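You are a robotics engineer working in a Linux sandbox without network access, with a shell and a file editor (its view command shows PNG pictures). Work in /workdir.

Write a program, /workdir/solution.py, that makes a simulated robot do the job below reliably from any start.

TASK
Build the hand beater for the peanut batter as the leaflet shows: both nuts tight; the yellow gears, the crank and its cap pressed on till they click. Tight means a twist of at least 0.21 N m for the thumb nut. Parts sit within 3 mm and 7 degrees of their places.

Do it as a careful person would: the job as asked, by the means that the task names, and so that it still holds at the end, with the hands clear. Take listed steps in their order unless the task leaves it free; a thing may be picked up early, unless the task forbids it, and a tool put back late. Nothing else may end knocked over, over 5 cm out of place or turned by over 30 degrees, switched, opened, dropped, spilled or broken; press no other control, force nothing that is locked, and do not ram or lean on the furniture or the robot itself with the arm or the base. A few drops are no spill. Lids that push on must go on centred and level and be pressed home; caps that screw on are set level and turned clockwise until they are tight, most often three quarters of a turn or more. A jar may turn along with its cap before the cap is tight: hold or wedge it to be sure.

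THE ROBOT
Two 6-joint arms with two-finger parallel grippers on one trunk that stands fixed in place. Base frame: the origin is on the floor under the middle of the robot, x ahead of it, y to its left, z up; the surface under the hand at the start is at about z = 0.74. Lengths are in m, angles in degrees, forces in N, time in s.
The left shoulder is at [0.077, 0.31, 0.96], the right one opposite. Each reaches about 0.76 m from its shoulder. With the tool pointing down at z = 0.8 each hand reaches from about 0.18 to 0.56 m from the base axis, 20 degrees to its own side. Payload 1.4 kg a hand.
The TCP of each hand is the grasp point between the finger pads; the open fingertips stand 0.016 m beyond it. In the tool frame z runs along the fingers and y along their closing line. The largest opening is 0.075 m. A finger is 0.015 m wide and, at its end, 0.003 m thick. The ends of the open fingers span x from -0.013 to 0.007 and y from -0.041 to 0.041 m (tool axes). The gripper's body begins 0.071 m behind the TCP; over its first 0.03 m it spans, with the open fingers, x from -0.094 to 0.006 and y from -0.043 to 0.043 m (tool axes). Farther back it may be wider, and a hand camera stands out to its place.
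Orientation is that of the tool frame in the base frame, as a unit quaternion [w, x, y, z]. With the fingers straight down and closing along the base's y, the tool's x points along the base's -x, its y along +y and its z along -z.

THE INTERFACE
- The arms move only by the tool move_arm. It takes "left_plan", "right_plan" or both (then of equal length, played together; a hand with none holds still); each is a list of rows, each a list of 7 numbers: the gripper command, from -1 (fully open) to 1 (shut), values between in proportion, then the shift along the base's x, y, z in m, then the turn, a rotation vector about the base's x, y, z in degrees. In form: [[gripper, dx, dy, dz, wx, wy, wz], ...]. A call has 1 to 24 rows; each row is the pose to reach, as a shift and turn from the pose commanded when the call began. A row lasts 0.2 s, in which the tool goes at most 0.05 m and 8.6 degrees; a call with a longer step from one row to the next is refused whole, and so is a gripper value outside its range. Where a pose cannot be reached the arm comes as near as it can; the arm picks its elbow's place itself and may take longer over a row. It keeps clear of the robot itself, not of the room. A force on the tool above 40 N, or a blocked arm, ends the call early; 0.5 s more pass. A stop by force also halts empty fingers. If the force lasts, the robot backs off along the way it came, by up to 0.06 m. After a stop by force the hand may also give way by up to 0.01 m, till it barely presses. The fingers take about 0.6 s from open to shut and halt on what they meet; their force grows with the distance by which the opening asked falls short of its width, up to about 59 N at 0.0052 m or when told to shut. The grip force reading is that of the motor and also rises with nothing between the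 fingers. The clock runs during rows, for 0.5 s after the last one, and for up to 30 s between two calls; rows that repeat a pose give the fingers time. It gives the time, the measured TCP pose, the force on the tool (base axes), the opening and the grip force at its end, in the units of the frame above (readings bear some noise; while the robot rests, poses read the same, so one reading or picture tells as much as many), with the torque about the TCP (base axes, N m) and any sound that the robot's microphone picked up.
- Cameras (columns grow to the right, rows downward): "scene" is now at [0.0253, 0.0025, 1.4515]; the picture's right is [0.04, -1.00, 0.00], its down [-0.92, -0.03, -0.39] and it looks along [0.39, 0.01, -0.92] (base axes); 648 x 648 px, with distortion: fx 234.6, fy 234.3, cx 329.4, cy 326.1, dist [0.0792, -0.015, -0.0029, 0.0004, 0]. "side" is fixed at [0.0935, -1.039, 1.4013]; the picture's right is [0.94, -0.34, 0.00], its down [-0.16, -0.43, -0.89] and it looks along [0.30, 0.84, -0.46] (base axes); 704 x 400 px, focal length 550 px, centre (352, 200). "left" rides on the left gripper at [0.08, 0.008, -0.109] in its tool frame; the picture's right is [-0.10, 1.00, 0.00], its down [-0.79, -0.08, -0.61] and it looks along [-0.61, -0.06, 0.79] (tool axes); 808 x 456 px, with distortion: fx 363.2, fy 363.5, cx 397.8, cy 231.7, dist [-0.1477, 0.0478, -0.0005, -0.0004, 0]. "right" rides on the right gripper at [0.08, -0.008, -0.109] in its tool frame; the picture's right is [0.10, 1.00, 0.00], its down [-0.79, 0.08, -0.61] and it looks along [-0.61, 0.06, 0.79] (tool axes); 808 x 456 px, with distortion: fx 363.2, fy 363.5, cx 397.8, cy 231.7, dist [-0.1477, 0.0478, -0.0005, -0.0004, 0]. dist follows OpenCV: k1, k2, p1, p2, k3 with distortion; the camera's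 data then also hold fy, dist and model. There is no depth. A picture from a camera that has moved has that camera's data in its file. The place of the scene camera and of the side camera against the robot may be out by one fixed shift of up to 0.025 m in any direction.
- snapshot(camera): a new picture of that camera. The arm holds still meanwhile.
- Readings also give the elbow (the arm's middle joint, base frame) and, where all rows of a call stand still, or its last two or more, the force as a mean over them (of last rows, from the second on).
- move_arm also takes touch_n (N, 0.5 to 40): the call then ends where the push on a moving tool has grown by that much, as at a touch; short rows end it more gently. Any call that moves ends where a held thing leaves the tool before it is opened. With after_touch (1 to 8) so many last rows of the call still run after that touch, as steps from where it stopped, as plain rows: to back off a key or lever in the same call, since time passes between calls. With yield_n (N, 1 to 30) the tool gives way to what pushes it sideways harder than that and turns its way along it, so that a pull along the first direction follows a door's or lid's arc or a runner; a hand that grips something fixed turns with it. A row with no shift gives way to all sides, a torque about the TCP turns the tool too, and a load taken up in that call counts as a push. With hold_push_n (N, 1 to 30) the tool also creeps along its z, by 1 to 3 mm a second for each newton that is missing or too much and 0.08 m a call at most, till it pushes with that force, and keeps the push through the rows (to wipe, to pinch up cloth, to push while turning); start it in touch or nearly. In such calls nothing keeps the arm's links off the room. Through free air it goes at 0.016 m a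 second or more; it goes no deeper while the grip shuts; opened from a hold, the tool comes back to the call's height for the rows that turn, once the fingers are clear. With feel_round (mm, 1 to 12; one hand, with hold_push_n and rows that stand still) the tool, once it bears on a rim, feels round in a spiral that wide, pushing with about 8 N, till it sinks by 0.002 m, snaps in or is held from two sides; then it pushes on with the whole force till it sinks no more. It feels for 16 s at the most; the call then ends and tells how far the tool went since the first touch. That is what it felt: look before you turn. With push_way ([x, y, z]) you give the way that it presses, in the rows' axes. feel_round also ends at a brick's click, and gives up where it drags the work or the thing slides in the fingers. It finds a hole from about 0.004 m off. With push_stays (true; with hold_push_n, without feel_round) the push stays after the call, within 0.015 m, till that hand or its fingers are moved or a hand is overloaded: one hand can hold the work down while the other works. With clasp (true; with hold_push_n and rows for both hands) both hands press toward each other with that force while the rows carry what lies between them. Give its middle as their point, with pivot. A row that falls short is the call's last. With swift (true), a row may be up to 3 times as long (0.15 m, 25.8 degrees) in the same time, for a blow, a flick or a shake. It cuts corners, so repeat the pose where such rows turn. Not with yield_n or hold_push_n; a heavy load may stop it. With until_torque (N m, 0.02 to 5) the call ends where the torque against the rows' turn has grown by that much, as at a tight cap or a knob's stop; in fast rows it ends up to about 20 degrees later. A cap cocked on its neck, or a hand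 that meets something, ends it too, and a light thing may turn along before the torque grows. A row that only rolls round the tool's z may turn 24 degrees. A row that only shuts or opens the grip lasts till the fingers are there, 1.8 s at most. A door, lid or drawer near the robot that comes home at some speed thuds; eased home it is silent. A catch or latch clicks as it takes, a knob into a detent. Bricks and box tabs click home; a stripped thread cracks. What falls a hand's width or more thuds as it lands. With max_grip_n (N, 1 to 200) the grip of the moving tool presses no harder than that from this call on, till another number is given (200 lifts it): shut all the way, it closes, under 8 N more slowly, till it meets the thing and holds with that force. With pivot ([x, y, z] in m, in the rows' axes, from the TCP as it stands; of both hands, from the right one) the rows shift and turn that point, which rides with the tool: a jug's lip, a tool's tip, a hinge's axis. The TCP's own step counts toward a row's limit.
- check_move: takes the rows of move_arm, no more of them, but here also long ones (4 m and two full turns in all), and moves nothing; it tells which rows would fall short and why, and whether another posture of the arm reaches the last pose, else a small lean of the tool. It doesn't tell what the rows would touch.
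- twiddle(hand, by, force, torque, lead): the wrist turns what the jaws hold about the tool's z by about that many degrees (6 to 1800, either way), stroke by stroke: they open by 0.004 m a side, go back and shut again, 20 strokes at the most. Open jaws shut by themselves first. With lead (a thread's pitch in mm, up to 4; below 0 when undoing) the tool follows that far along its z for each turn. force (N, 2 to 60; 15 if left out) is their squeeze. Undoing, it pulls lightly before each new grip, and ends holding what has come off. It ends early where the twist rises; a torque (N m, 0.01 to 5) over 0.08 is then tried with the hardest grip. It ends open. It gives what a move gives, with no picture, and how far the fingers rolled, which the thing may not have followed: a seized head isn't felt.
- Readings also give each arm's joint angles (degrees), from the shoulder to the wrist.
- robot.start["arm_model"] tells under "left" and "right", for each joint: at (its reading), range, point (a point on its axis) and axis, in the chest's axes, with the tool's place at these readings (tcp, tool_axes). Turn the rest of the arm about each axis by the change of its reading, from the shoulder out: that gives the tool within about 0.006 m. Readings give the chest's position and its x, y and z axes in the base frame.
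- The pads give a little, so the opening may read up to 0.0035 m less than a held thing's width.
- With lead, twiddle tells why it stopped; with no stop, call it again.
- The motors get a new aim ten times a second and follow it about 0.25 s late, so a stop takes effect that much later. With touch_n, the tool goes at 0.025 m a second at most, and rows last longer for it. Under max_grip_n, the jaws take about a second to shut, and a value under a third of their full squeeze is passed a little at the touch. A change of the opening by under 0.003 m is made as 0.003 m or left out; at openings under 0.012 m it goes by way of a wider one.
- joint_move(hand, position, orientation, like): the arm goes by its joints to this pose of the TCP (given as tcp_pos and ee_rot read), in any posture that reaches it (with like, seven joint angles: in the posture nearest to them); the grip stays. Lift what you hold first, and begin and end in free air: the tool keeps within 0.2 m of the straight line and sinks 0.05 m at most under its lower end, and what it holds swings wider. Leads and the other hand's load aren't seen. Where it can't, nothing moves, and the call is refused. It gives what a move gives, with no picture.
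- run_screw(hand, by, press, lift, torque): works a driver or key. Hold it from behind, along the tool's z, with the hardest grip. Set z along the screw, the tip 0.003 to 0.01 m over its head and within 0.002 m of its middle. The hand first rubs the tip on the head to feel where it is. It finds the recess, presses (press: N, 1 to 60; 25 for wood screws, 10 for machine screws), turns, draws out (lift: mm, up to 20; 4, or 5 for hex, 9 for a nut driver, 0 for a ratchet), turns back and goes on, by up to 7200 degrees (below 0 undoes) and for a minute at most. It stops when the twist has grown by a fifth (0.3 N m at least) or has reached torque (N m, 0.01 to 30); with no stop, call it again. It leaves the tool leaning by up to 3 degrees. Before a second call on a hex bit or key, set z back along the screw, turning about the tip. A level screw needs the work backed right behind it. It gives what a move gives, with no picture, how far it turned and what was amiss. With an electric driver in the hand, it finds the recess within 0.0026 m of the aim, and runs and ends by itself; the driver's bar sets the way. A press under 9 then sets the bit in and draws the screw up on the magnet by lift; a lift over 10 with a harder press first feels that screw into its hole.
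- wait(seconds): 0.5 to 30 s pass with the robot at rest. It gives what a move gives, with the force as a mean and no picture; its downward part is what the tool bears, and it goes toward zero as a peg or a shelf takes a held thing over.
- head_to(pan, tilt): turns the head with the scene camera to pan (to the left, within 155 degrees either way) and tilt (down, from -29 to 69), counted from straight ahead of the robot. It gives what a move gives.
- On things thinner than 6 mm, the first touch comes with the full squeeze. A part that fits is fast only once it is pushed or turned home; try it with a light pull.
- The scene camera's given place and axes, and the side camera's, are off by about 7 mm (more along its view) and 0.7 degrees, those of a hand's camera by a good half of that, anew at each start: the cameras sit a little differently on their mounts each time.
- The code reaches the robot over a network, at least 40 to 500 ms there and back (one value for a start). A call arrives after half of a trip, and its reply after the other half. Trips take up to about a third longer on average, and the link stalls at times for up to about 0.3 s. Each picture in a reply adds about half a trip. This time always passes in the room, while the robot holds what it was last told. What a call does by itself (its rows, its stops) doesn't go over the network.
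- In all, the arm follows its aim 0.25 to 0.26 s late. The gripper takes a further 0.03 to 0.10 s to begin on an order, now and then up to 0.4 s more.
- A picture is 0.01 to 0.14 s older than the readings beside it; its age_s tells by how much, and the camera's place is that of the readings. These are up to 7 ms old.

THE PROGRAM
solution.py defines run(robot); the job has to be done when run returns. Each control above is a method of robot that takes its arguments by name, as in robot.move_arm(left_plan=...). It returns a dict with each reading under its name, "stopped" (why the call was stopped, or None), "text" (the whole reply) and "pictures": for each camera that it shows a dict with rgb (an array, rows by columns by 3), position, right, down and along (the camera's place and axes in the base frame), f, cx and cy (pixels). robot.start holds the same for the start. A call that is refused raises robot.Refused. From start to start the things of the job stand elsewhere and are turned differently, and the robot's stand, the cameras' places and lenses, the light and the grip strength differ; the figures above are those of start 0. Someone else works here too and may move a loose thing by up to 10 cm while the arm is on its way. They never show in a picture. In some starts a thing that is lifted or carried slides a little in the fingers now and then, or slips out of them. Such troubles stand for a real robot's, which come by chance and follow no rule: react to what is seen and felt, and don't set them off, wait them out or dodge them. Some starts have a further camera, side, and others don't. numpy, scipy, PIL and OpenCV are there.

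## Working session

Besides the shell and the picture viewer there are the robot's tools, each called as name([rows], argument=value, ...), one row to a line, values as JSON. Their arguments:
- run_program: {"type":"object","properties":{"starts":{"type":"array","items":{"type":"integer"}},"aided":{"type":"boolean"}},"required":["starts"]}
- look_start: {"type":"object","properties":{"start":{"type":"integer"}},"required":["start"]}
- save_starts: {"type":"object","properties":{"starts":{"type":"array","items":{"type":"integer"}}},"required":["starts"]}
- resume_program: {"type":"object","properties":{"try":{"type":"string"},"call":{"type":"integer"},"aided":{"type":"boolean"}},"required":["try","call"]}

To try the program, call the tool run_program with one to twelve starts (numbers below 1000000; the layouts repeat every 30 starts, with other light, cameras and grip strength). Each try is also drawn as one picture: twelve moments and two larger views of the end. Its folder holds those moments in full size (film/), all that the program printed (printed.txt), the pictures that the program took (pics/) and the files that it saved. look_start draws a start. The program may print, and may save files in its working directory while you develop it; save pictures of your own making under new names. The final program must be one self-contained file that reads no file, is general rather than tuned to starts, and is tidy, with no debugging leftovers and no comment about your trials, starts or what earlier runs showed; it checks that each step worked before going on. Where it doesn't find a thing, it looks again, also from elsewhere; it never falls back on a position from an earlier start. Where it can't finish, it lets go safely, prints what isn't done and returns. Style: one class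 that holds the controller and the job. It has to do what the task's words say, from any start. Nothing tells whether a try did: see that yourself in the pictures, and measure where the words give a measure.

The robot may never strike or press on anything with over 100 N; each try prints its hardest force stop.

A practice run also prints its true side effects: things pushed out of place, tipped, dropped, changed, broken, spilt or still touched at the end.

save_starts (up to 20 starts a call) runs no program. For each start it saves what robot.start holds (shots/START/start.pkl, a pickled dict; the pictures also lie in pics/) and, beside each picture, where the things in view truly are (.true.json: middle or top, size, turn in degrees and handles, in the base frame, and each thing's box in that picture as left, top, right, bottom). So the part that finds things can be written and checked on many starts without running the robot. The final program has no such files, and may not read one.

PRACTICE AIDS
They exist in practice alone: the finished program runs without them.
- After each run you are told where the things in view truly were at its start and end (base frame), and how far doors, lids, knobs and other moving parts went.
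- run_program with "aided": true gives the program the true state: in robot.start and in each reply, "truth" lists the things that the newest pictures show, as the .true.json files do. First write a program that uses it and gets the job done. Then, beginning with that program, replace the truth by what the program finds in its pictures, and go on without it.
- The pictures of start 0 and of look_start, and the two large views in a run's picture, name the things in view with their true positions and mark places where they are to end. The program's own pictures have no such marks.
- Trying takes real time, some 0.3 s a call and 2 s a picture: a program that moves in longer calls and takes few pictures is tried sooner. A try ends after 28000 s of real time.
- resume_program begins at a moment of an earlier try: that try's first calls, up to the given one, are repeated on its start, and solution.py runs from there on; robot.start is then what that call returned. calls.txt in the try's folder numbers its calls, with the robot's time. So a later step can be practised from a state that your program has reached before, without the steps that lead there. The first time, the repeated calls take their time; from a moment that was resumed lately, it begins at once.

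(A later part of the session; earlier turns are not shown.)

```bash
cd /workdir; cat src/d_shapes.py src/e_arm.py src/f_parts.py src/g_model.py
```

```text
# ---------------------------------------------------------------- the shapes of the kit

def kit_shapes():
    """Each kind of thing as solids, with the origin in the middle of the face that it rests on."""
    def pin(radius, low, high, x=0.0, tip=1.2):
        return METAL, lathe([(radius, low), (radius, high - tip), (radius - 1.1, high)], x)

    posts = (-80, 80)
    shapes = {
        "tray": [(WOOD, np.r_[box(-139.3, 139.3, -159.3, 159.3, 0, 16.5), box(-138, 138, -158, 158, 0, 18)],
                  box(-133.3, 133.3, -153.5, 153.5, 8, 18))],
        "stand": [(RED, slab(99.8, 69.8, 12.2, 3.7)),
                  (RED, rod(60.3, 12.2, 17.5, sides=64), lathe([(49, 12.2), (54, 17.5)], sides=64))]
        + [pin(4, 12.2, 137, x, 2.5) for x in posts],
        "bowl": [(METAL, lathe([(44.7, 0), (56.4, 11.9), (60.7, 32.8), (61.8, 60)], sides=64),
                  lathe([(43.7, 1.5), (55.4, 12.4), (59.7, 32.8), (60.8, 60)], sides=64))],
        "sleeve": [(BLACK, rod(8.9, 0, 66), rod(4.5, 0, 66))],
        "deck": [(WHITE, box(-94, 94, -26, 26, 0, 7.8), *[rod(4.5, 0, 7.8, x) for x in posts],
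                  rod(15.7, 0, 7.8, -37.5), rod(15.7, 0, 7.8, 37.5)), pin(4, 7.8, 26)],
        "whisk": [(WHITE, rod(18.6, 0.3, 10)), (WHITE, lathe([(11, -11), (15, -7.5), (15, 0.3)])), pin(3.9, 10, 22),
                  (VAGUE, lathe([(7, -64), (14, -50), (11, -36), (3, -20)], sides=12)), (VAGUE, rod(3, -20, 0))],
        "yellow gear": [(YELLOW, part) for part in [rod(11.5, 0, 10), rod(7.9, 10, 20)]
                        + teeth(24, [(11, 1.75), (14.3, 1.65), (17.1, 0.65)], 0, 10)[1::2]],
        "blue gear": [(BLUE, part) for part in [rod(12.5, 0, 10.5), rod(19.2, 10.5, 20.4),
                                                lathe([(6.9, 20.4), (6.9, 48), (5.9, 49)])]
                      + teeth(18, [(18.7, 1.85), (22, 1.65), (24.5, 0.7)], 10.5, 20.4)] + [pin(3.9, 49, 61)],
        "bridge": [(RED, box(-91.7, 91.7, -14, 14, 32.6, 38), rod(7.7, 32.6, 38),
                    *[rod(4.6, 32.6, 38, x) for x in posts])]
        + [(RED, rod(10.5, 0, 32.6, x), rod(4.6, 0, 32.6, x)) for x in posts],
        "nut": [(BLACK, np.vstack(teeth(16, [(13.6, 1.3)], 4, 14)[1::2]), rod(3.9, 4, 14)),
                (METAL, rod(8, 0, 4))],
        "crank": [(METAL, rod(10.3, 0, 17.7)), (METAL, rod(4.3, 17.7, 25.3)),
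                  (METAL, prism([(5, -5.8), (5, 5.8), (52.5, 5.8), (52.5, -5.8), (55.5, 2.8), (55.5, -2.8)],
                                0, 5.5)),
                  (BLACK, lathe([(6, 5.5), (8.7, 23), (8.7, 33.7), (5.2, 38)], 48))],
        "cap": [(RED, lathe([(10.3, 0), (10.3, 11.1), (6, 13.3), (1, 14)]), rod(5, 0, 9))]}
    return {kind: [solid(*part) for part in parts] for kind, parts in shapes.items()}


TRAY_WALLS = [solid(WOOD, wall) for wall in [box(-139, 139, -159, 159, 0, 8)]
              + around(box(133, 139, -159, 159, 0, 18), 2) + around(box(-139, 139, 153, 159, 0, 18), 2)]
FIXTURES = {"sleeve": [solid(WOOD, rod(4, 0, 14, sides=12))], "whisk": [solid(WOOD, rod(36, -68, 0, sides=12))],
            "deck": [solid(WOOD, box(x - 4, x + 4, -32, 32, -10, 0)) for x in (-60, 60)]}


def gripper_shapes(side):
    """The two fingers and the body of a gripper, in the tool's axes. The left one is side 1."""
    def section(z, back, inner, outer):
        return [(x, y, z) for x in (back, 4.2) for y in (inner, outer)]

    knee = section(-8.7, -25.5, 0.1, 7)
    tip = np.array(section(14.8, -7, 0, 3.1) + knee)
    root = np.array(knee + [(-50, 3, -35), (4.2, 24.2, -50.2)] + section(-63.2, -80.3, 5, 24.2))
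    shapes = [[(GRIPPER, tip), (GRIPPER, root), (VAGUE, box(-99, -45, -42, 24, -72, -55))],
              [(GRIPPER, tip * [1, -1, 1]), (GRIPPER, root * [1, -1, 1]),
               (GRIPPER, box(-45, 4.2, -24.2, 35, -70.3, -63.2)), (VAGUE, box(-45, 4, 4, 36, -80, -70)),
               (VAGUE, box(-99, -60, -24, -4, -66, -55))],
              [(VAGUE, box(-94, 6, -43, 43, -100, -77)), (VAGUE, rod(30, -200, -100, -44, sides=12)),
               (VAGUE, box(0, 103, -20, 20, -135, -110))]]
    return [[solid(paint, points * [1, -side, 1]) for paint, points in parts] for parts in shapes]


# ---------------------------------------------------------------- an arm's kinematics

JOINTS = [0, 1, 3, 4, 5, 6]
STIFFNESS = np.array([77.0, 77, 72, 10, 9, 9])
STRETCHED = 22 * DEG
DOWN = -np.eye(6)[2]
MOUNTS = {"left": pose([0.0801, 0.0079, -0.109], rot(np.radians([-28.41, -31.39, 91.77]))),
          "right": pose([0.0801, -0.0079, -0.1085], rot(np.radians([-30.55, -27.74, 81.1])))}


def arm_model(start, name):
    model, chest = start["arm_model"][name], np.array(start["chest position"])
    axes = np.array(model["axis"])[JOINTS]
    u, _, vt = np.linalg.svd(np.array(model["tool_axes"]).T)
    return Rec(at=np.radians(model["at"])[JOINTS], limits=np.radians(model["range"])[JOINTS].T,
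               points=np.array(model["point"])[JOINTS] + chest, axes=axes / norm(axes, axis=1)[:, None],
               tool=pose(model["tcp"] + chest, u @ vt))


def bearing(hand, place):
    """The heading from a hand's shoulder to a place."""
    return np.arctan2(*(place[:2, 3] - hand.arm.points[0, :2])[::-1])


def forward(arm, joints):
    """The tool's pose, its Jacobian and a point on each joint's axis."""
    link, axes, points = np.eye(4), [], []
    for axis, point, angle in zip(arm.axes, arm.points, joints - arm.at):
        axes.append(link[:3, :3] @ axis)
        points.append(apply(link, point))
        turn = rot(axis * angle)
        link = link @ pose(point - turn @ point, turn)
    tool, axes, points = link @ arm.tool, np.array(axes), np.array(points)
    return tool, np.c_[np.cross(axes, tool[:3, 3] - points), axes].T, points


def inverse(arm, goal):
    """The joint angles for a pose, and how far they stay from their limits (-1 if out of reach)."""
    joints = np.radians([0, 30, 80, 40, 90, 0])
    weight = np.array([1, 1, 1, 0.2, 0.2, 0.2])
    for _ in range(30):
        tool, jacobian, _ = forward(arm, joints)
        miss, jacobian = gap(goal, tool) * weight, jacobian * weight[:, None]
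        if norm(miss) < 1e-4:
            return joints, min(*joints - arm.limits[0], *arm.limits[1] - joints, (joints[2] - STRETCHED) / 3)
        step = np.linalg.solve(jacobian.T @ jacobian + 1e-5 * np.eye(6), jacobian.T @ miss)
        before, joints = joints, np.clip(joints + step * min(1, 0.5 / np.abs(step).max()), *arm.limits)
        if norm(joints - before) < 1e-5:
            break
    return joints, -1.0


ARM_DOUBT = np.r_[np.array([0.7, 0.7, 0.8, 3.5, 1.8, 1.8]) * DEG, np.array([0.05, 0.07, 0.25, 0.4]) * DEG,
                  [1 * MM] * 3, [0.4 * DEG] * 3, 14 * MM, 4 * MM, 4 * MM, [0.6 * DEG] * 3]
ARM_ERRORS = np.r_[np.zeros(6), np.array([0.08, 0.13, 0.6, 1.2]) * DEG, np.zeros(12)]
BACKLASH = 0.12 * DEG
PLAY = np.r_[0.07 * DEG, [0.5 * MM] * 3, [0.13 * DEG] * 3]


def error_basis(arm, joints):
    """How the true tool strays from the read one with each joint's offset and sag, with the seats
    of the tool and the shoulder, and with the play in the first joint and in all the rest."""
    tool, jacobian, points = forward(arm, joints)
    weights = [((points[1] + points[2]) / 2, 11.8), ((points[2] + points[3]) / 2, 9.8), (points[4], 4.4),
               (points[5], 3.9), (apply(tool, [-0.044, 0, -0.09]), 6.9)]
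    load = [sum(jacobian[3:, k] @ np.cross(centre - points[k], -UP * weight)
                for centre, weight in weights[k - 1:]) for k in range(1, 5)]
    return np.c_[jacobian, jacobian[:, 1:5] * load, block_diag(tool[:3, :3], tool[:3, :3]),
                 lever(tool[:3, 3] - points[0]), jacobian[:, 0], np.eye(6)]


def skeleton(arm, tool):
    """Points along an arm, from the shoulder to the fingers and on to the camera."""
    knots = np.vstack([forward(arm, inverse(arm, tool)[0])[2][1:],
                       apply(tool, [[-0.044, 0, -0.08], [-0.01, 0, -0.02], [0.06, 0, -0.12]])])
    return np.vstack(np.linspace(knots[:-1], knots[1:], 8))


# ---------------------------------------------------------------- the things and their places

def kind(rest=8, period=0, seats=(), entry=0, hold=(0, 0, 0), width=0, flats=0, lift=15, play=5,
         clicks=False, snug=True):
    """In mm and degrees. rest: the height of its foot as it lies ready. period, flats: its symmetry and
    that of its grip. seats: its places, along the stand and up. entry: how far above them it meets its
    mate. hold: where the pads go, ahead, inward and up from the foot. lift: the rise that frees it.
    play: how far aside it may be seen and still count as seated."""
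    return Rec(rest=rest * MM, period=period * DEG, seats=[pose((x * MM, 0, z * MM)) for x, z in seats],
               entry=entry * MM, hold=np.array(hold) * MM, width=width * MM, flats=flats * DEG,
               lift=lift * MM, play=play * MM, clicks=clicks, snug=snug)


def fallen(lies, holds, width, tips):
    """In mm and degrees. lies: the turns about its x in which it comes to rest. holds: where the pads
    may go then, along and up from the foot. tips: the tilt from which it drops back onto its foot."""
    return Rec(lies=np.radians(lies), holds=[np.array([x, 0, z]) * MM for x, z in holds], width=width * MM,
               tips=tips * DEG)


LANDMARKS = {"stand": kind(rest=0, period=180), "tray": kind(rest=0, period=180)}
PARTS = {
    "bowl": kind(seats=[(0, 12.2)], entry=6, hold=(0, 59, 50), width=4, lift=20, play=1.7, snug=False),
    "sleeve": kind(seats=[(80, 12.2), (-80, 12.2)], entry=125, hold=(0, 0, 57), width=18),
    "deck": kind(seats=[(0, 78)], entry=59, hold=(0, 0, 18), width=8, period=180, rest=18),
    "whisk": kind(seats=[(37.5, 86), (-37.5, 86)], entry=10, hold=(0, 0, 19), width=8, lift=72, rest=76, snug=False),
    "yellow gear": kind(seats=[(-37.5, 96), (37.5, 96)], entry=12, hold=(0, 0, 21), width=16, period=30, clicks=True),
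    "blue gear": kind(seats=[(0, 86)], entry=18, hold=(0, 0, 38), width=14, period=20),
    "bridge": kind(seats=[(0, 86)], entry=51, hold=(-10, 0, 32), width=28, period=180, flats=180),
    "nut": kind(seats=[(-80, 131), (80, 131)], entry=6, hold=(0, 0, 10.5), width=26, flats=45),
    "crank": kind(seats=[(0, 135)], entry=12, hold=(0, 0, 15), width=20.6, period=360, clicks=True),
    "cap": kind(seats=[(0, 152.7)], entry=7.6, hold=(0, 0, 9.5), width=20.6, clicks=True)}
KINDS = LANDMARKS | PARTS
FALLEN = {
    "sleeve": fallen(lies=[90], holds=[(0, 50), (0, 25)], width=18, tips=0),
    "whisk": fallen(lies=[85], holds=[(0, 18)], width=8, tips=0),
    "yellow gear": fallen(lies=[90, 133, 180], holds=[(0, 7)], width=33, tips=45),
    "blue gear": fallen(lies=[90, 117], holds=[(0, 42)], width=14, tips=20),
    "bridge": fallen(lies=[85, 180], holds=[(80, 10), (-80, 10)], width=21, tips=12),
    "nut": fallen(lies=[90, 180], holds=[(0, 9)], width=26, tips=20),
    "crank": fallen(lies=[-89, 89], holds=[(48, 28)], width=17.4, tips=15),
    "cap": fallen(lies=[90, 180], holds=[(0, 7)], width=20.6, tips=30)}
SEARCH_ORDER = ("stand", "tray", "tray", "bridge", "blue gear", "yellow gear", "yellow gear", "deck", "bowl",
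                "sleeve", "sleeve", "crank", "nut", "nut", "cap", "whisk", "whisk")
TABLE = 0.74
TABLE_TOP = [solid(TEAL, box(200, 900, -800, 800, -100, 0))], pose(UP * TABLE)
TRAY_FLOOR = 8 * MM
THREAD = 7 * MM
TIGHT = 0.3
WORK_AREA = np.array([[0.22, -0.6], [0.72, 0.6]])
HEADINGS = np.radians(np.arange(-30, 106, 15))
CIRCLE = np.radians(np.arange(-180, 180, 10))
LEANS = np.radians([25, 30, 35, 40, 45, 52, 60])
PAD = np.array([-2, 0, 9]) * MM


def tipped(pieces, turn):
    """The pose in which a shape, turned by this vector, rests on the ground with its middle over the origin."""
    corners = np.vstack([piece.corners for piece in pieces]) @ rot(turn).T
    return pose(-corners.min(0) - np.ptp(corners, axis=0) * [0.5, 0.5, 0], rot(turn))


def grip_pose(spec, place, side, heading, lean, roll=0.0):
    """The pose of the hand that holds a part at this place. It tips along with the part."""
    point = place[:3, 3] + rot(UP * heading) @ (spec.hold * [1, -side, 1])
    return place @ inv(upright(place)) @ tool_pose(point, heading, lean, roll) @ pose(-PAD)


class BeaterBuilder:
    """Builds the beater, guided by a Kalman filter over the arms' errors and all things' poses."""

    def __init__(self, robot):
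        self.robot = robot
        self.state, self.doubt = np.zeros(0), np.zeros((0, 0))
        self.left, self.right = self.hands = [self.make_hand("left", 1), self.make_hand("right", -1)]
        self.head = self.make_frame(None, np.eye(4), spread(12, 0.7))
        shapes = kit_shapes()
        self.kit = [self.make_frame(None, np.eye(4), spread(0, 0), kind=name, spec=KINDS[name], pieces=shapes[name],
                                    width=KINDS[name].width, home=None, base=None, fast=False, lost=False)
                    for name in SEARCH_ORDER]
        self.stand, self.things, self.patience = self.kit[0], [], 18
        self.lookouts = cycle([(0.42, 0.28, 12), (0.52, 0.22, 20), (0.38, 0.32, 40), (0.44, 0.16, 0)])
        self.take_reading(robot.start)
        for hand in self.hands:
            hand.aim = hand.local

    # ------------------------------------------------------------ the model of the world

    def make_frame(self, parent, local, doubt, **more):
        slots = len(self.state) + np.arange(len(doubt))
        self.state = np.r_[self.state, np.zeros(len(doubt))]
        self.doubt = block_diag(self.doubt, np.diag(doubt ** 2))
        return Rec(number=slots[0], parent=parent, local=local, slots=slots, basis=np.eye(6), **more)

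    def make_hand(self, name, side):
        *fingers, body = gripper_shapes(side)
        hand = self.make_frame(None, None, np.r_[ARM_DOUBT, PLAY], name=name, side=side, kind="hand",
                               pieces=body, arm=arm_model(self.robot.start, name), joints=np.zeros(6),
                               lag=np.zeros(6), bias=np.zeros(6), opening=0.0, grip=-1.0)
        self.state[hand.slots[:len(ARM_ERRORS)]] = ARM_ERRORS
        hand.camera = self.make_frame(hand, MOUNTS[name], np.r_[2 * MM, 2.5 * MM, 5 * MM, [0.3 * DEG] * 3])
        hand.camera.basis = block_diag(MOUNTS[name][:3, :3], np.eye(3))
        hand.fingers = [self.make_frame(hand, None, spread(0, 0), kind="finger", pieces=pieces)
                        for pieces in fingers]
        return hand

    def place(self, frame):
        if frame is None:
            return np.eye(4)
        return self.place(frame.parent) @ nudged(frame.local, frame.basis @ self.state[frame.slots])

    def twists(self, frame):
        """How a frame moves with each state, as a twist about the base's origin."""
        if frame is None:
            return np.zeros((6, len(self.state)))
        twists, axes = self.twists(frame.parent), self.place(frame.parent)[:3, :3]
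        twists[:, frame.slots] += lever(-self.place(frame)[:3, 3]) @ block_diag(axes, axes) @ frame.basis
        return twists

    def reset(self, frame, local, doubt):
        frame.local = local
        self.state[frame.slots] = self.doubt[frame.slots] = self.doubt[:, frame.slots] = 0
        self.loosen(frame, doubt)

    def anchor(self, thing, parent, place, doubt):
        thing.parent = parent
        self.reset(thing, inv(self.place(parent)) @ place, doubt)

    def loosen(self, frame, doubt):
        self.doubt[frame.slots, frame.slots] += doubt ** 2

    def follow(self, hand, read):
        """Moves the modelled hand to a new reading. The first joint trails by its backlash."""
        joints, _ = inverse(hand.arm, read)
        turned, play = joints - hand.joints, hand.slots[-len(PLAY):]
        free = self.state[play[0]] - turned[0]
        lash = np.clip(free, -BACKLASH, BACKLASH)
        kept = np.exp(-np.r_[abs(free - lash) / DEG + abs(turned[0]) / DEG, [norm(turned) / (40 * DEG)] * 6])
        self.state[play] = np.r_[lash, (self.state[play] * kept)[1:]]
        self.doubt[play] *= kept[:, None]
        self.doubt[:, play] *= kept
        self.doubt[play, play] += (1 - kept ** 2) * PLAY ** 2
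        hand.local, hand.joints, hand.basis = read, joints, error_basis(hand.arm, joints)

    def take_reading(self, reply):
        for hand in self.hands:
            turn = Rotation.from_quat(np.roll(reply[hand.name + "_ee_rot"], -1)).as_matrix()
            self.follow(hand, nudged(pose(reply[hand.name + "_tcp_pos"], turn), hand.bias))
            opening = reply[hand.name + "_opening"]
            if abs(opening - hand.opening) > 0.5 * MM or hand.fingers[0].local is None:
                hand.opening = opening
                for finger, way in zip(hand.fingers, (-hand.side, hand.side)):
                    give = 0.1 if opening > 74 * MM else 0.5
                    self.reset(finger, pose((0, way * opening / 2, 0)), np.eye(6)[1] * give * MM)
        return reply

    # ------------------------------------------------------------ fitting the model to pictures

    def bodies(self):
        return self.things + [body for hand in self.hands for body in [hand] + hand.fingers]

    def view_from(self, hand, picture=None):
        name = hand.name if hand else "scene"
        view = make_view(picture or self.robot.snapshot(camera=name)["pictures"][name])
        view.camera = hand.camera if hand else self.head
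        if hand:
            read = view.told @ inv(MOUNTS[name])
            hand.bias += 0.15 * gap(read, hand.local)
            self.follow(hand, read)
        else:
            self.head.local = view.told
        return view

    def trace(self, view, wanted):
        bodies = wanted + [body for body in self.bodies() if body not in wanted]
        return outline(view, self.place(view.camera), [(body.pieces, self.place(body)) for body in bodies],
                       range(len(wanted)))

    def fit(self, view, wanted, loosened=(), widest=30.0):
        """Draws the outlines of the wanted things onto the picture's edges, with more doubt on the loosened
        frames. Gives the model so updated, and the share of each outline that was found (nan if unseen)."""
        prior, doubt, size = self.state, self.doubt.copy(), len(self.state)
        for frame, more in loosened:
            doubt[frame.slots[-6:], frame.slots[-6:]] += more ** 2
        eye = self.place(view.camera)[:3, 3]
        centres = [self.place(thing)[:3, 3] for thing in wanted]
        root = np.linalg.cholesky(doubt + 1e-14 * np.eye(size))
        slack = block_diag(*[lever(-centre) * spread(0.04 + 0.5 * norm(centre - eye), 0.12)
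                             for centre in centres]).reshape(len(wanted), 6, -1)
        steps = np.zeros(size + 6 * len(wanted))
        while True:
            line = self.trace(view, wanted)
            if not len(line.point):
                self.state = prior
                return Rec(state=prior, doubt=doubt, wanted=wanted, shares=[np.nan] * len(wanted),
                           share=np.nan, count=0)
            sway = np.array([np.c_[(self.twists(thing) - self.twists(view.camera)) @ root, loose]
                             for thing, loose in zip(wanted, slack)])
            pull = np.c_[line.slope, np.cross(line.point, line.slope)]
            pull = (np.eye(len(wanted))[line.owner, :, None] * pull[:, None]).reshape(len(pull), -1)
            sway = sway.reshape(pull.shape[1], -1)
            unsure = np.clip(1.5 * np.sqrt(np.sum(pull @ (sway @ sway.T) * pull, 1)), 1.5, widest)
            widest, before = unsure.max(), steps
            find_edges(view, line, int(2 * widest + 1))
            for share in (1, 1, 0.8, 0.6, 0.45):
                moved, blur = pull @ (sway @ (steps - before)), np.maximum(unsure * share, 0.7)
                offset, trust = match(line, moved, blur)
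                weighted = pull.T * trust / (2 * blur ** 2)
                information = np.eye(len(steps)) + sway.T @ (weighted @ pull) @ sway
                steps = np.linalg.solve(information, sway.T @ (weighted @ (offset + pull @ (sway @ before))))
            self.state = prior + root @ steps[:size]
            if widest < 1.6:
                break
            widest = max(1.5, widest * 0.55)
        state, self.state = self.state, prior
        counts, found = (np.bincount(line.owner, weights, len(wanted)) for weights in (None, trust))
        things = [thing.kind != "finger" for thing in wanted]
        return Rec(state=state, doubt=root @ inv(information)[:size, :size] @ root.T, wanted=wanted,
                   line=line, trust=trust, view=view,  # DEV
                   shares=found / np.where(counts < 10, np.nan, counts),
                   share=found[things].sum() / max(counts[things].sum(), 10), count=counts[things].sum())

    def accept(self, fitted):
        self.state, self.doubt = fitted.state, fitted.doubt
        for thing, share in zip(fitted.wanted, fitted.shares):
            thing.seen = share
        return fitted
```

```bash
cd /workdir; cat src/h_seeing.py src/i_motion.py; cat dev/build.py
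```

```text
    # ------------------------------------------------------------ looking and finding

    def family(self, thing):
        return [thing] + [other for other in self.things if other.parent is thing]

    def steady_view(self, hand, wanted):
        """A picture, with the model fitted to it. Where it fits badly, the arm is given time to come to rest."""
        drift = [(thing, spread([0.05, 0.05, 0], [0, 0, 0.03])) for thing in self.things]
        for pause in (0, 1, 2):
            if pause:
                self.take_reading(self.robot.wait(seconds=pause))
            view = self.view_from(hand)
            plain, jolted = (self.fit(view, wanted, drift + [(hand or self.head, spread(5, 1.2) * jolt)])
                             for jolt in (0, 1))
            if not (self.things and max(plain.share, jolted.share) < 0.36):
                break
        self.accept(jolted if jolted.share > plain.share + 0.03 else plain)
        self.note(plain, jolted)  # DEV
        return view

    def look(self, hand, *suspects):
        """Takes a picture and brings the model in line with it. The suspects may have moved a little."""
        wanted = [thing for thing in self.things if hand or thing.kind in LANDMARKS]
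        wanted += self.left.fingers + self.right.fingers if hand else []
        view = self.steady_view(hand, wanted) if wanted else self.view_from(hand)
        for thing in suspects:
            doubt = spread(4, 7) if thing.parent else spread([6, 6, 2], [0, 0, 7])
            plain, moved = (self.fit(view, self.family(thing), [(thing, doubt * size)]) for size in (0, 1))
            if moved.share > max(plain.share + 0.07, 0.35):
                print("  > shifted", thing.kind, round(plain.share, 2), round(moved.share, 2), (moved.state - self.state)[thing.slots] / spread(1, 1))  # DEV
                self.accept(moved)
        for thing in wanted:
            if thing.parent is None and thing is not self.stand and thing.seen >= 0:
                thing.support = min(thing.support + thing.seen - 0.25, 0.5)
                if thing.support < 0:
                    self.forget(thing)
        if self.stand in wanted and self.stand.seen < 0.2:
            self.locate([view], self.stand)
        return view

    def forget(self, thing):
        print("  > forget", thing.kind, self.truth(thing))  # DEV
        self.things = [other for other in self.things if other is not thing]
        thing.parent, thing.lost = None, thing.kind in PARTS

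    def confirm(self, hand, thing, least=0.25):
        """Makes sure that a thing is still in its place: this share of its outline has to show."""
        lying, thing.support = toppled(self.place(thing)), 0.5
        self.loosen(thing, spread([2, 2, 0], [0, 0, 3]) / (1 + lying))
        self.look(hand, thing)
        print(f"  >{self.robot.n} confirm {thing.seen:.2f}", self.truth(thing))  # DEV
        if thing.seen < (0.07 if lying else least):
            self.forget(thing)
            raise RuntimeError(f"the {thing.kind} is no longer where it was seen")

    def sightings(self, views, thing, lie=0.0):
        """The places where a thing, tipped over by this angle, may be. Parts count only on the trays and
        on the table beside them: farther back stands the leaflet with its drawings."""
        family, spec = self.family(thing), thing.spec
        lying = tipped(thing.pieces, (lie, 0, 0)) if lie else np.eye(4)
        height, period = (TRAY_FLOOR, 2 * np.pi) if lie else (spec.rest, spec.period or spec.flats)
        shape = [(member.pieces, lying @ inv(self.place(thing)) @ self.place(member)) for member in family]
        known = [(body.pieces, self.place(body)) for body in self.bodies()
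                 if body not in family and (body.kind != "tray" or thing.kind == "tray")]
        guesses, trays = [], self.trays() if thing.kind in PARTS else []
        for view in views:
            camera = self.place(view.camera)
            for score, place in search(view, camera, shape, TABLE + height, period, known):
                ray, astray = gap(place, camera)[:3], bool(trays) and not self.over_tray(place)
                if not astray or height < 50 * MM and 0 < np.mean(self.corners(trays)[:, 0] < place[0, 3]) < 1:
                    guesses.append(Rec(place=shifted(place, -TRAY_FLOOR * astray * ray / ray[2]) @ lying,
                                       score=score, ray=ray, astray=astray, view=view))
        return guesses

    def trays(self):
        return [thing for thing in self.things if thing.kind == "tray"]

    def over_tray(self, place):
        trays = [(tray.pieces, self.place(tray)) for tray in self.trays()]
        return cast(trays, place[:3, 3] + UP, -UP[None]).owner[0] >= 0

    def locate(self, views, thing):
        """Searches pictures for a thing, wherever it may stand. Tells whether it was found."""
        before = thing.local, self.state.copy(), self.doubt.copy()
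        for guess in sorted(self.sightings(views, thing), key=lambda guess: 0.6 * norm(guess.ray) - guess.score):
            self.anchor(thing, None, guess.place, spread([30, 30, 3 if guess.astray else 0.3], [0.05, 0.05, 10]))
            fitted = self.fit(guess.view, self.family(thing), widest=3.0 if thing.kind in PARTS else 7.0)
            self.tried(thing, fitted, guess.score, guess.view)  # DEV
            if fitted.share > max(0.38, 0.95 + 0.2 * guess.astray - guess.score):
                self.accept(fitted)
                return True
        thing.local, self.state, self.doubt = before
        return False

    def near_seat(self, thing):
        """Guesses for a part in its seat and near it, tipped or shifted to any side."""
        seat = self.target(thing)
        places = [nudged(seat, np.r_[way * shift * MM + UP * 5 * MM, np.cross(UP, way) * tip * DEG])
                  for way in around(np.eye(3)[0], 10) for shift, tip in ((0, 26), (13, 0), (30, 0))]
        return [(seat, 2, 0.05), (self.place(thing), 2, 0)] + [(place, 7, 0) for place in places]

    def anywhere(self, views, thing):
        """Guesses for a part that got lost, and so may have fallen over, or onto something."""
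        lies = [0, 40 * DEG, *FALLEN[thing.kind].lies] if thing.kind in FALLEN else [0]
        sightings = [guess for lie in lies for guess in self.sightings(views, thing, lie)]
        guesses = self.near_seat(thing) if thing.base else []
        for rank, guess in enumerate(sorted(sightings, key=lambda guess: -guess.score)):
            favour, up = 0.5 * (guess.score - 0.5) - 0.05 * guess.astray, guess.ray / guess.ray[2]
            guesses.append((guess.place, 4, favour))
            guesses += [(shifted(guess.place, up * rise * MM), 7, favour - 0.07)
                        for rise in (-9, 9, 17)[guess.astray:] if rank < 7]
        return guesses

    def every_way(self, thing):
        """Guesses for a fallen part where it is, with each of its sides up and turned every way."""
        corners = self.corners([thing])
        spot = corners.min(0) + np.ptp(corners, axis=0) * [0.5, 0.5, 0]
        places = [level(spot, yaw) @ tipped(thing.pieces, (lie, 0, 0))
                  for lie, yaw in product((0, *FALLEN[thing.kind].lies), CIRCLE[::3])]
        return [(place, 5, -0.05 * toppled(place) * (thing.home is None)) for place in [self.place(thing)] + places]

    def relocate(self, views, thing, guesses, ballast=10):
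        """Fits a part to the pictures from each guess (place, doubt, favour) and keeps the best. Gives the
        share of its outline that is found there. The ballast of missed points lets the fuller outline win."""
        before, outcomes = (self.state, self.doubt), [(0, 0, self.place(thing))]
        for place, doubt, favour in guesses:
            self.state, self.doubt = (array.copy() for array in before)
            self.anchor(thing, thing.parent, place, spread([doubt, doubt, doubt / 3], doubt))
            fits = [self.accept(self.fit(view, [thing], widest=14.0)) for view in views * 2][len(views):]
            share = np.nansum([fit.share * fit.count for fit in fits]) / (sum(fit.count for fit in fits) + ballast)
            outcomes.append((share + favour, share + min(favour, 0), self.place(thing)))
            print("   near", thing.kind, len(outcomes), f"{share:.2f}{favour:+.2f}", np.array([(f.share, f.count) for f in fits]).ravel(), (self.place(thing)[:3, 3] / MM).round(), round(tilt_of(self.place(thing)) / DEG), round(np.arctan2(*self.place(thing)[1::-1, 2]) / DEG), self.truth(thing)[:50]) if share + favour > (0.36 if ballast < 20 else 0.24) or doubt == 2 else 0  # DEV
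        self.state, self.doubt = before
        _, share, place = max(outcomes, key=lambda outcome: outcome[0])
        self.anchor(thing, thing.parent, place, spread(1, 2))
        return share

    def viewpoint(self, hand, target, heading, slope, distance):
        """The pose from which a hand's camera looks down at the target, past the fingers."""
        turn = tool_pose((0, 0, 0), heading, 69 * DEG - slope)
        eye = target - distance * rot(UP * heading) @ [np.cos(slope), 0, -np.sin(slope)]
        return shifted(turn, eye - apply(turn, MOUNTS[hand.name][:3, 3]))

    def park(self, hand, ahead=0.42, aside=0.28, heading=12):
        """Takes an empty hand out of the way, to where it overlooks its side of the table."""
        hand.grip = -1.0
        target = [ahead, hand.side * aside, TABLE]
        self.travel(hand, self.viewpoint(hand, target, -hand.side * heading * DEG, 47 * DEG, 0.42))

    def survey(self):
        """Looks for all that is missing, each time from other places."""
        lookout = next(self.lookouts)
        for hand in self.hands:
            self.park(hand, *lookout)
        for cameras, kinds in (([None], LANDMARKS), (self.hands, KINDS)):
            views = [self.look(camera) for camera in cameras]
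            for thing in self.kit:
                if thing.kind not in kinds or thing in self.things:
                    continue
                if (thing.home is None and self.locate(views, thing)
                        or thing.lost and self.relocate(views, thing, self.anywhere(views, thing)) > 0.38):
                    thing.support = 0.1
                    self.things.append(thing)

    def find(self, name):
        """A loose thing of this kind that was seen from two places; the highest and nearest first."""
        for _ in range(7):
            found = [thing for thing in self.things
                     if thing.kind == name and thing.parent is None and thing.support > 0.2]
            if found and self.stand in self.things:
                return min(found, key=lambda thing: self.place(thing)[:3, 3] @ [1, 0, -10])
            self.survey()
        raise LookupError(f"the {name} is nowhere to be seen")

    # ------------------------------------------------------------ moving

    def reading_at(self, hand, goal):
        """What a hand reads when it truly is at the goal, and how freely the arm reaches that."""
        errors = self.state[hand.slots]
        joints, spare = inverse(hand.arm, nudged(goal, -hand.basis @ errors))
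        return nudged(goal, -error_basis(hand.arm, joints) @ errors), spare

    def other(self, hand):
        return self.right if hand is self.left else self.left

    def play(self, hand, path, yields=3, **options):
        """Commands a row of poses. Where the other arm is in the way, that one yields."""
        for first in range(0, len(path), 24):
            aims = path[first:first + 24]
            rows = [[hand.grip, *(gap(aim, hand.aim) / spread(1000, 1)).tolist()] for aim in aims]
            reply = self.take_reading(self.robot.move_arm(**{hand.name + "_plan": rows}, **options))
            short = reply["stopped"] or any("out of reach" in key for key in reply)
            hand.aim = hand.local if short else aims[-1]
            self.robot.tell(hand)  # DEV
            if any(word in (reply.get("heard") or "") for word in ("snap", "click")):
                for thing in self.family(hand)[1:]:
                    thing.fast = thing.spec.clicks
            other = self.other(hand)
            if "other arm" in reply["text"] and yields:
                self.play(other, [shifted(other.aim, [-0.02, other.side * 0.04, 0.01])] * 3, 0)
                return self.play(hand, between([hand.aim, *path[first + len(aims) - 1:]], 0.02, 5 * DEG), yields - 1)
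            if short:
                break
        return reply

    def aim_for(self, hand, goal, push=np.zeros(6)):
        """The command under which the soft arm rests at the goal and bears there with this wrench."""
        read = self.reading_at(hand, goal)[0]
        if push.any():
            joints = inverse(hand.arm, read)[0]
            read = forward(hand.arm, joints + push @ forward(hand.arm, joints)[1] / STIFFNESS)[0]
        return nudged(read, -hand.lag)

    def glide(self, hand, aims, pace, **options):
        path = between([hand.aim] + aims, 0.035 * pace, 8 * DEG * pace)
        return self.play(hand, path + path[-1:], swift=pace > 1, **options)

    def move(self, hand, *goals, pace=1.0):
        """Goes through free air, and learns how far the hand rests from its command."""
        goals = [self.within_reach(hand, goal, (6 if pace == 1 else 2) * DEG)
                 for goal in between([self.place(hand), *goals], 0.06, 20 * DEG)]
        reply = self.glide(hand, [self.aim_for(hand, goal) for goal in goals], pace)
        hand.lag = np.clip(0.6 * hand.lag + 0.4 * gap(hand.local, hand.aim), -spread(14, 3), spread(14, 3))
        return reply

    def bear(self, hand, goal, force, pace=0.15):
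        """Goes to where the hand meets something, and presses down on it."""
        return self.glide(hand, [self.aim_for(hand, goal, force * DOWN)], pace)

    def settle(self, hand, goal, aside=1.3, height=4.0):
        """Creeps up to the goal until it rests within these millimetres of it, or nearly."""
        if norm(gap(goal, self.place(hand))[:2]) > 20 * MM:
            self.travel(hand, goal)
        for _ in range(7):
            self.move(hand, goal, pace=0.15)
            miss = gap(goal, self.place(hand))
            if norm(miss[:2]) < aside * MM and abs(miss[2]) < height * MM:
                return
        if norm(miss[:3]) > 7 * MM:
            raise RuntimeError(f"the {hand.name} hand does not get to its place")

    def open_to(self, hand, opening):
        hand.grip = float(np.clip(1 - opening / 0.0375, -1, 1))

    def set_grip(self, hand, opening):
        self.open_to(hand, opening)
        return self.play(hand, [hand.aim] * 2)

    def within_reach(self, hand, goal, spare):
        """The goal, leant or else also swung away from the shoulder as far as the arm needs it."""
        lean = rot(UP * bearing(hand, goal)) @ [0, -1, 0]
        swing = UP * np.sign(wrap(bearing(hand, goal) - heading_of(goal)))
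        for axis, least, angle in product((lean, lean + swing), (spare, spare / 3), np.radians(np.arange(0, 45, 2))):
            leant = nudged(goal, np.r_[0, 0, 0, axis * angle])
            if self.reading_at(hand, leant)[1] > least:
                return leant
        return goal

    def corners(self, bodies):
        return np.vstack([apply(self.place(body), piece.corners) for body in bodies for piece in body.pieces])

    def travel(self, hand, goal):
        """Up, across above everything on the table, and down to the goal."""
        here = self.place(hand)
        riding = apply(inv(here), self.corners(self.family(hand) + hand.fingers))
        standing = [thing for thing in self.things if thing.parent not in self.hands]
        height = max([TABLE + 0.137] + [self.corners([thing])[:, 2].max() for thing in standing]) + 0.03

        def raised(place):
            return shifted(place, UP * max(0, height - apply(place, riding)[:, 2].min()))

        way = [raised(here), raised(goal)]
        if norm(gap(goal, here)[3:]) > 70 * DEG:
            joints = np.linspace(*[inverse(hand.arm, end)[0] for end in (here, goal)], 7)
            way[1:1] = [raised(pose(point, forward(hand.arm, angles)[0][:3, :3]))
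                        for point, angles in zip(np.linspace(way[0], way[1], 7)[1:-1, :3, 3], joints[1:])]
        return self.move(hand, *way, goal)

    def gripper_at(self, hand, place, opening):
        return [(hand.pieces, place)] + [(finger.pieces, place @ pose((0, way * opening / 2, 0)))
                                         for finger, way in zip(hand.fingers, (-hand.side, hand.side))]

    def obstacles(self, ignored=None):
        """The table, what is on it, and the fixtures on which parts lay ready."""
        homes = [(thing.kind, self.place(thing) if thing.home is None else thing.home) for thing in self.kit]
        return ([(TRAY_WALLS if thing.kind == "tray" else thing.pieces, self.place(thing))
                 for thing in self.things if thing is not ignored]
                + [(FIXTURES[name], home) for name, home in homes if name in FIXTURES] + [TABLE_TOP])

    def ease(self, hand, goal, rise, opening, obstacles):
        """At most 1: how freely a hand reaches a pose and rises from it, and how clear it stays."""
        spare = min(self.reading_at(hand, shifted(goal, UP * up))[1] for up in {0, rise})
        if spare < 0:
            return -9.0
        room = clearance(self.gripper_at(hand, shifted(goal, UP * 4 * MM), opening), obstacles, 8 * MM)
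        return min(spare / (10 * DEG), 1) + (room - 8 * MM) / (12 * MM) + min(room, 0) / (3 * MM)

    def plan(self, hand, thing, seat):
        """The lean and roll of the hand, and its headings when it takes a part and when it sets it down."""
        spec, place, obstacles, plans = thing.spec, self.place(thing), self.obstacles(thing), []
        grid, rolls = -hand.side * HEADINGS, [0, -10, 10, -17, 17] if spec.flats > 1 else [0]
        for slant in product(LEANS, np.radians(rolls)):
            @cache
            def rating(setting, heading):
                where, rise = (seat, max(spec.entry + 8 * MM, spec.lift)) if setting else (place, spec.lift)
                goal = grip_pose(spec, where, hand.side, heading, *slant)
                opening = spec.width + (8 if setting else 16) * MM
                return self.ease(hand, goal, rise, opening, obstacles) - 0.5 * (heading - bearing(hand, goal)) ** 2

            for taking in {round(snapped(heading, yaw_of(place), spec.flats), 3) for heading in grid}:
                for heading in grid:
                    setting = snapped(heading, taking + yaw_of(seat) - yaw_of(place), spec.period)
                    rated = rating(False, taking) + rating(True, round(setting, 3) if spec.period > 1 else heading)
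                    plans.append((rated - slant[0] - abs(slant[1]), slant, taking, setting))
        print("   plan", thing.kind, hand.name, round(max(plans)[0], 2), np.degrees(np.hstack(max(plans)[1:])).round())  # DEV
        return max(plans)[1:]
import glob,sys
src=''.join(open(f).read() for f in sorted(glob.glob('/workdir/src/*.py')))
src=''.join(l for l in src.splitlines(True) if not l.rstrip().endswith('# DEV'))
head='''"""Builds the hand beater from its kit with two soft arms.

Every part is modelled as convex solids. Their outlines are fitted to the pictures of both hand cameras,
which tells where the parts are and how far the arms stray from their readings. One hand works while
the other one watches, and each step is checked by sight, sound or torque before the next begins.
"""
'''
out=head+src+'''

def run(robot):
    BeaterBuilder(robot).build()
'''
open(sys.argv[1] if len(sys.argv)>1 else '/workdir/solution.py','w').write(out)
print(len(out.splitlines()),'lines',len(out),'bytes, longest',max(map(len,out.splitlines())))
```

```bash
cd /workdir; cat dev/exp_slip.py; cat dev/sm.sh; cat dev/fin.py; cat solution.py
```

```text
from harness import *
# practice only: lets go of three kinds of part once, early in the carry
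def main(B,kinds=None,rows=(3,10)):
    s=int(os.getcwd().split('start')[-1]); rng=np.random.default_rng(s); K=list(PARTS); play=BeaterBuilder.play
    todo=list(kinds if kinds is not None else [K[(s+d)%10] for d in (0,3,7)]); skip={k for k in todo if len(PARTS[k].seats)>1 and rng.random()<.5}
    def slipping(self,hand,path,yields=3,**o):
        held=self.family(hand)[1:]
        if held and held[0].kind in todo and norm(gap(path[-1],hand.aim)[:2])>.06:
            th=held[0]
            if th.kind in skip: skip.remove(th.kind)
            else:
                todo.remove(th.kind); k=min(rng.integers(*rows),len(path)-3); play(self,hand,path[:k]); self.open_to(hand,th.width+(.03 if th.kind=='bowl' else .008)); play(self,hand,path[k:k+2]); hand.grip=1.0
                print('== DROP',th.kind,k,B.place(th)[:3,3]); B.patience=18
                return play(self,hand,[hand.aim]*2)
        return play(self,hand,path,yields,**o)
    BeaterBuilder.play=slipping
    B.build() if B.robot.last["clock"]<1 else B.work()
grep -E "DROP|STANDS|Setback|forget|berth|held|down|confirm|Traceback|Error|built|Not done|plan" /workdir/runs/$1/out.txt | cut -c1-130 | sed -E 's/true-est //; s/yaw [^ ]* //'
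from harness import *
Z={'bowl':782,'sleeve':785,'deck':831,'whisk':805,'yellow gear':846,'blue gear':856.5,'bridge':845,'nut':871,'crank':894,'cap':900}
def final(T):
    S=[t for t in T if 'stand' in t['name']][0]; P=inv(level([*S['centre'][:2],0],S['yaw']*DEG)); o=[]
    for t in T:
        k=KIND.get(t['name'])
        if k not in Z: continue
        c=apply(P,np.array(t['centre'])-(k=='crank')*rot(UP*t['yaw']*DEG)@[.0235,0,0])*1e3
        d=min((c-[s[0,3]*1e3,0,Z[k]] for s in PARTS[k].seats),key=norm)
        if norm(d)>1.9 or t.get('tilt',0)>2 or k=='bowl': o.append(f"{k}{f1(d)}/{t.get('tilt','')}")
    return o
if __name__=='__main__':
  for run in sys.argv[1:]:
    L=readlog(run); print(run,*final([r['truth'] for n,k,r in L if r.get('truth')][-1]),flush=True)
import sys; sys.path.insert(0,'/workdir/dev')
from harness import run
```

```bash
cd /workdir; cat > dev/exp.py <<'E'
import exp_slip
def main(B): exp_slip.main(B,rows=(3,7))
E
mkdir -p old/033; cp src/*.py old/033/
```

```text
(no output)
```

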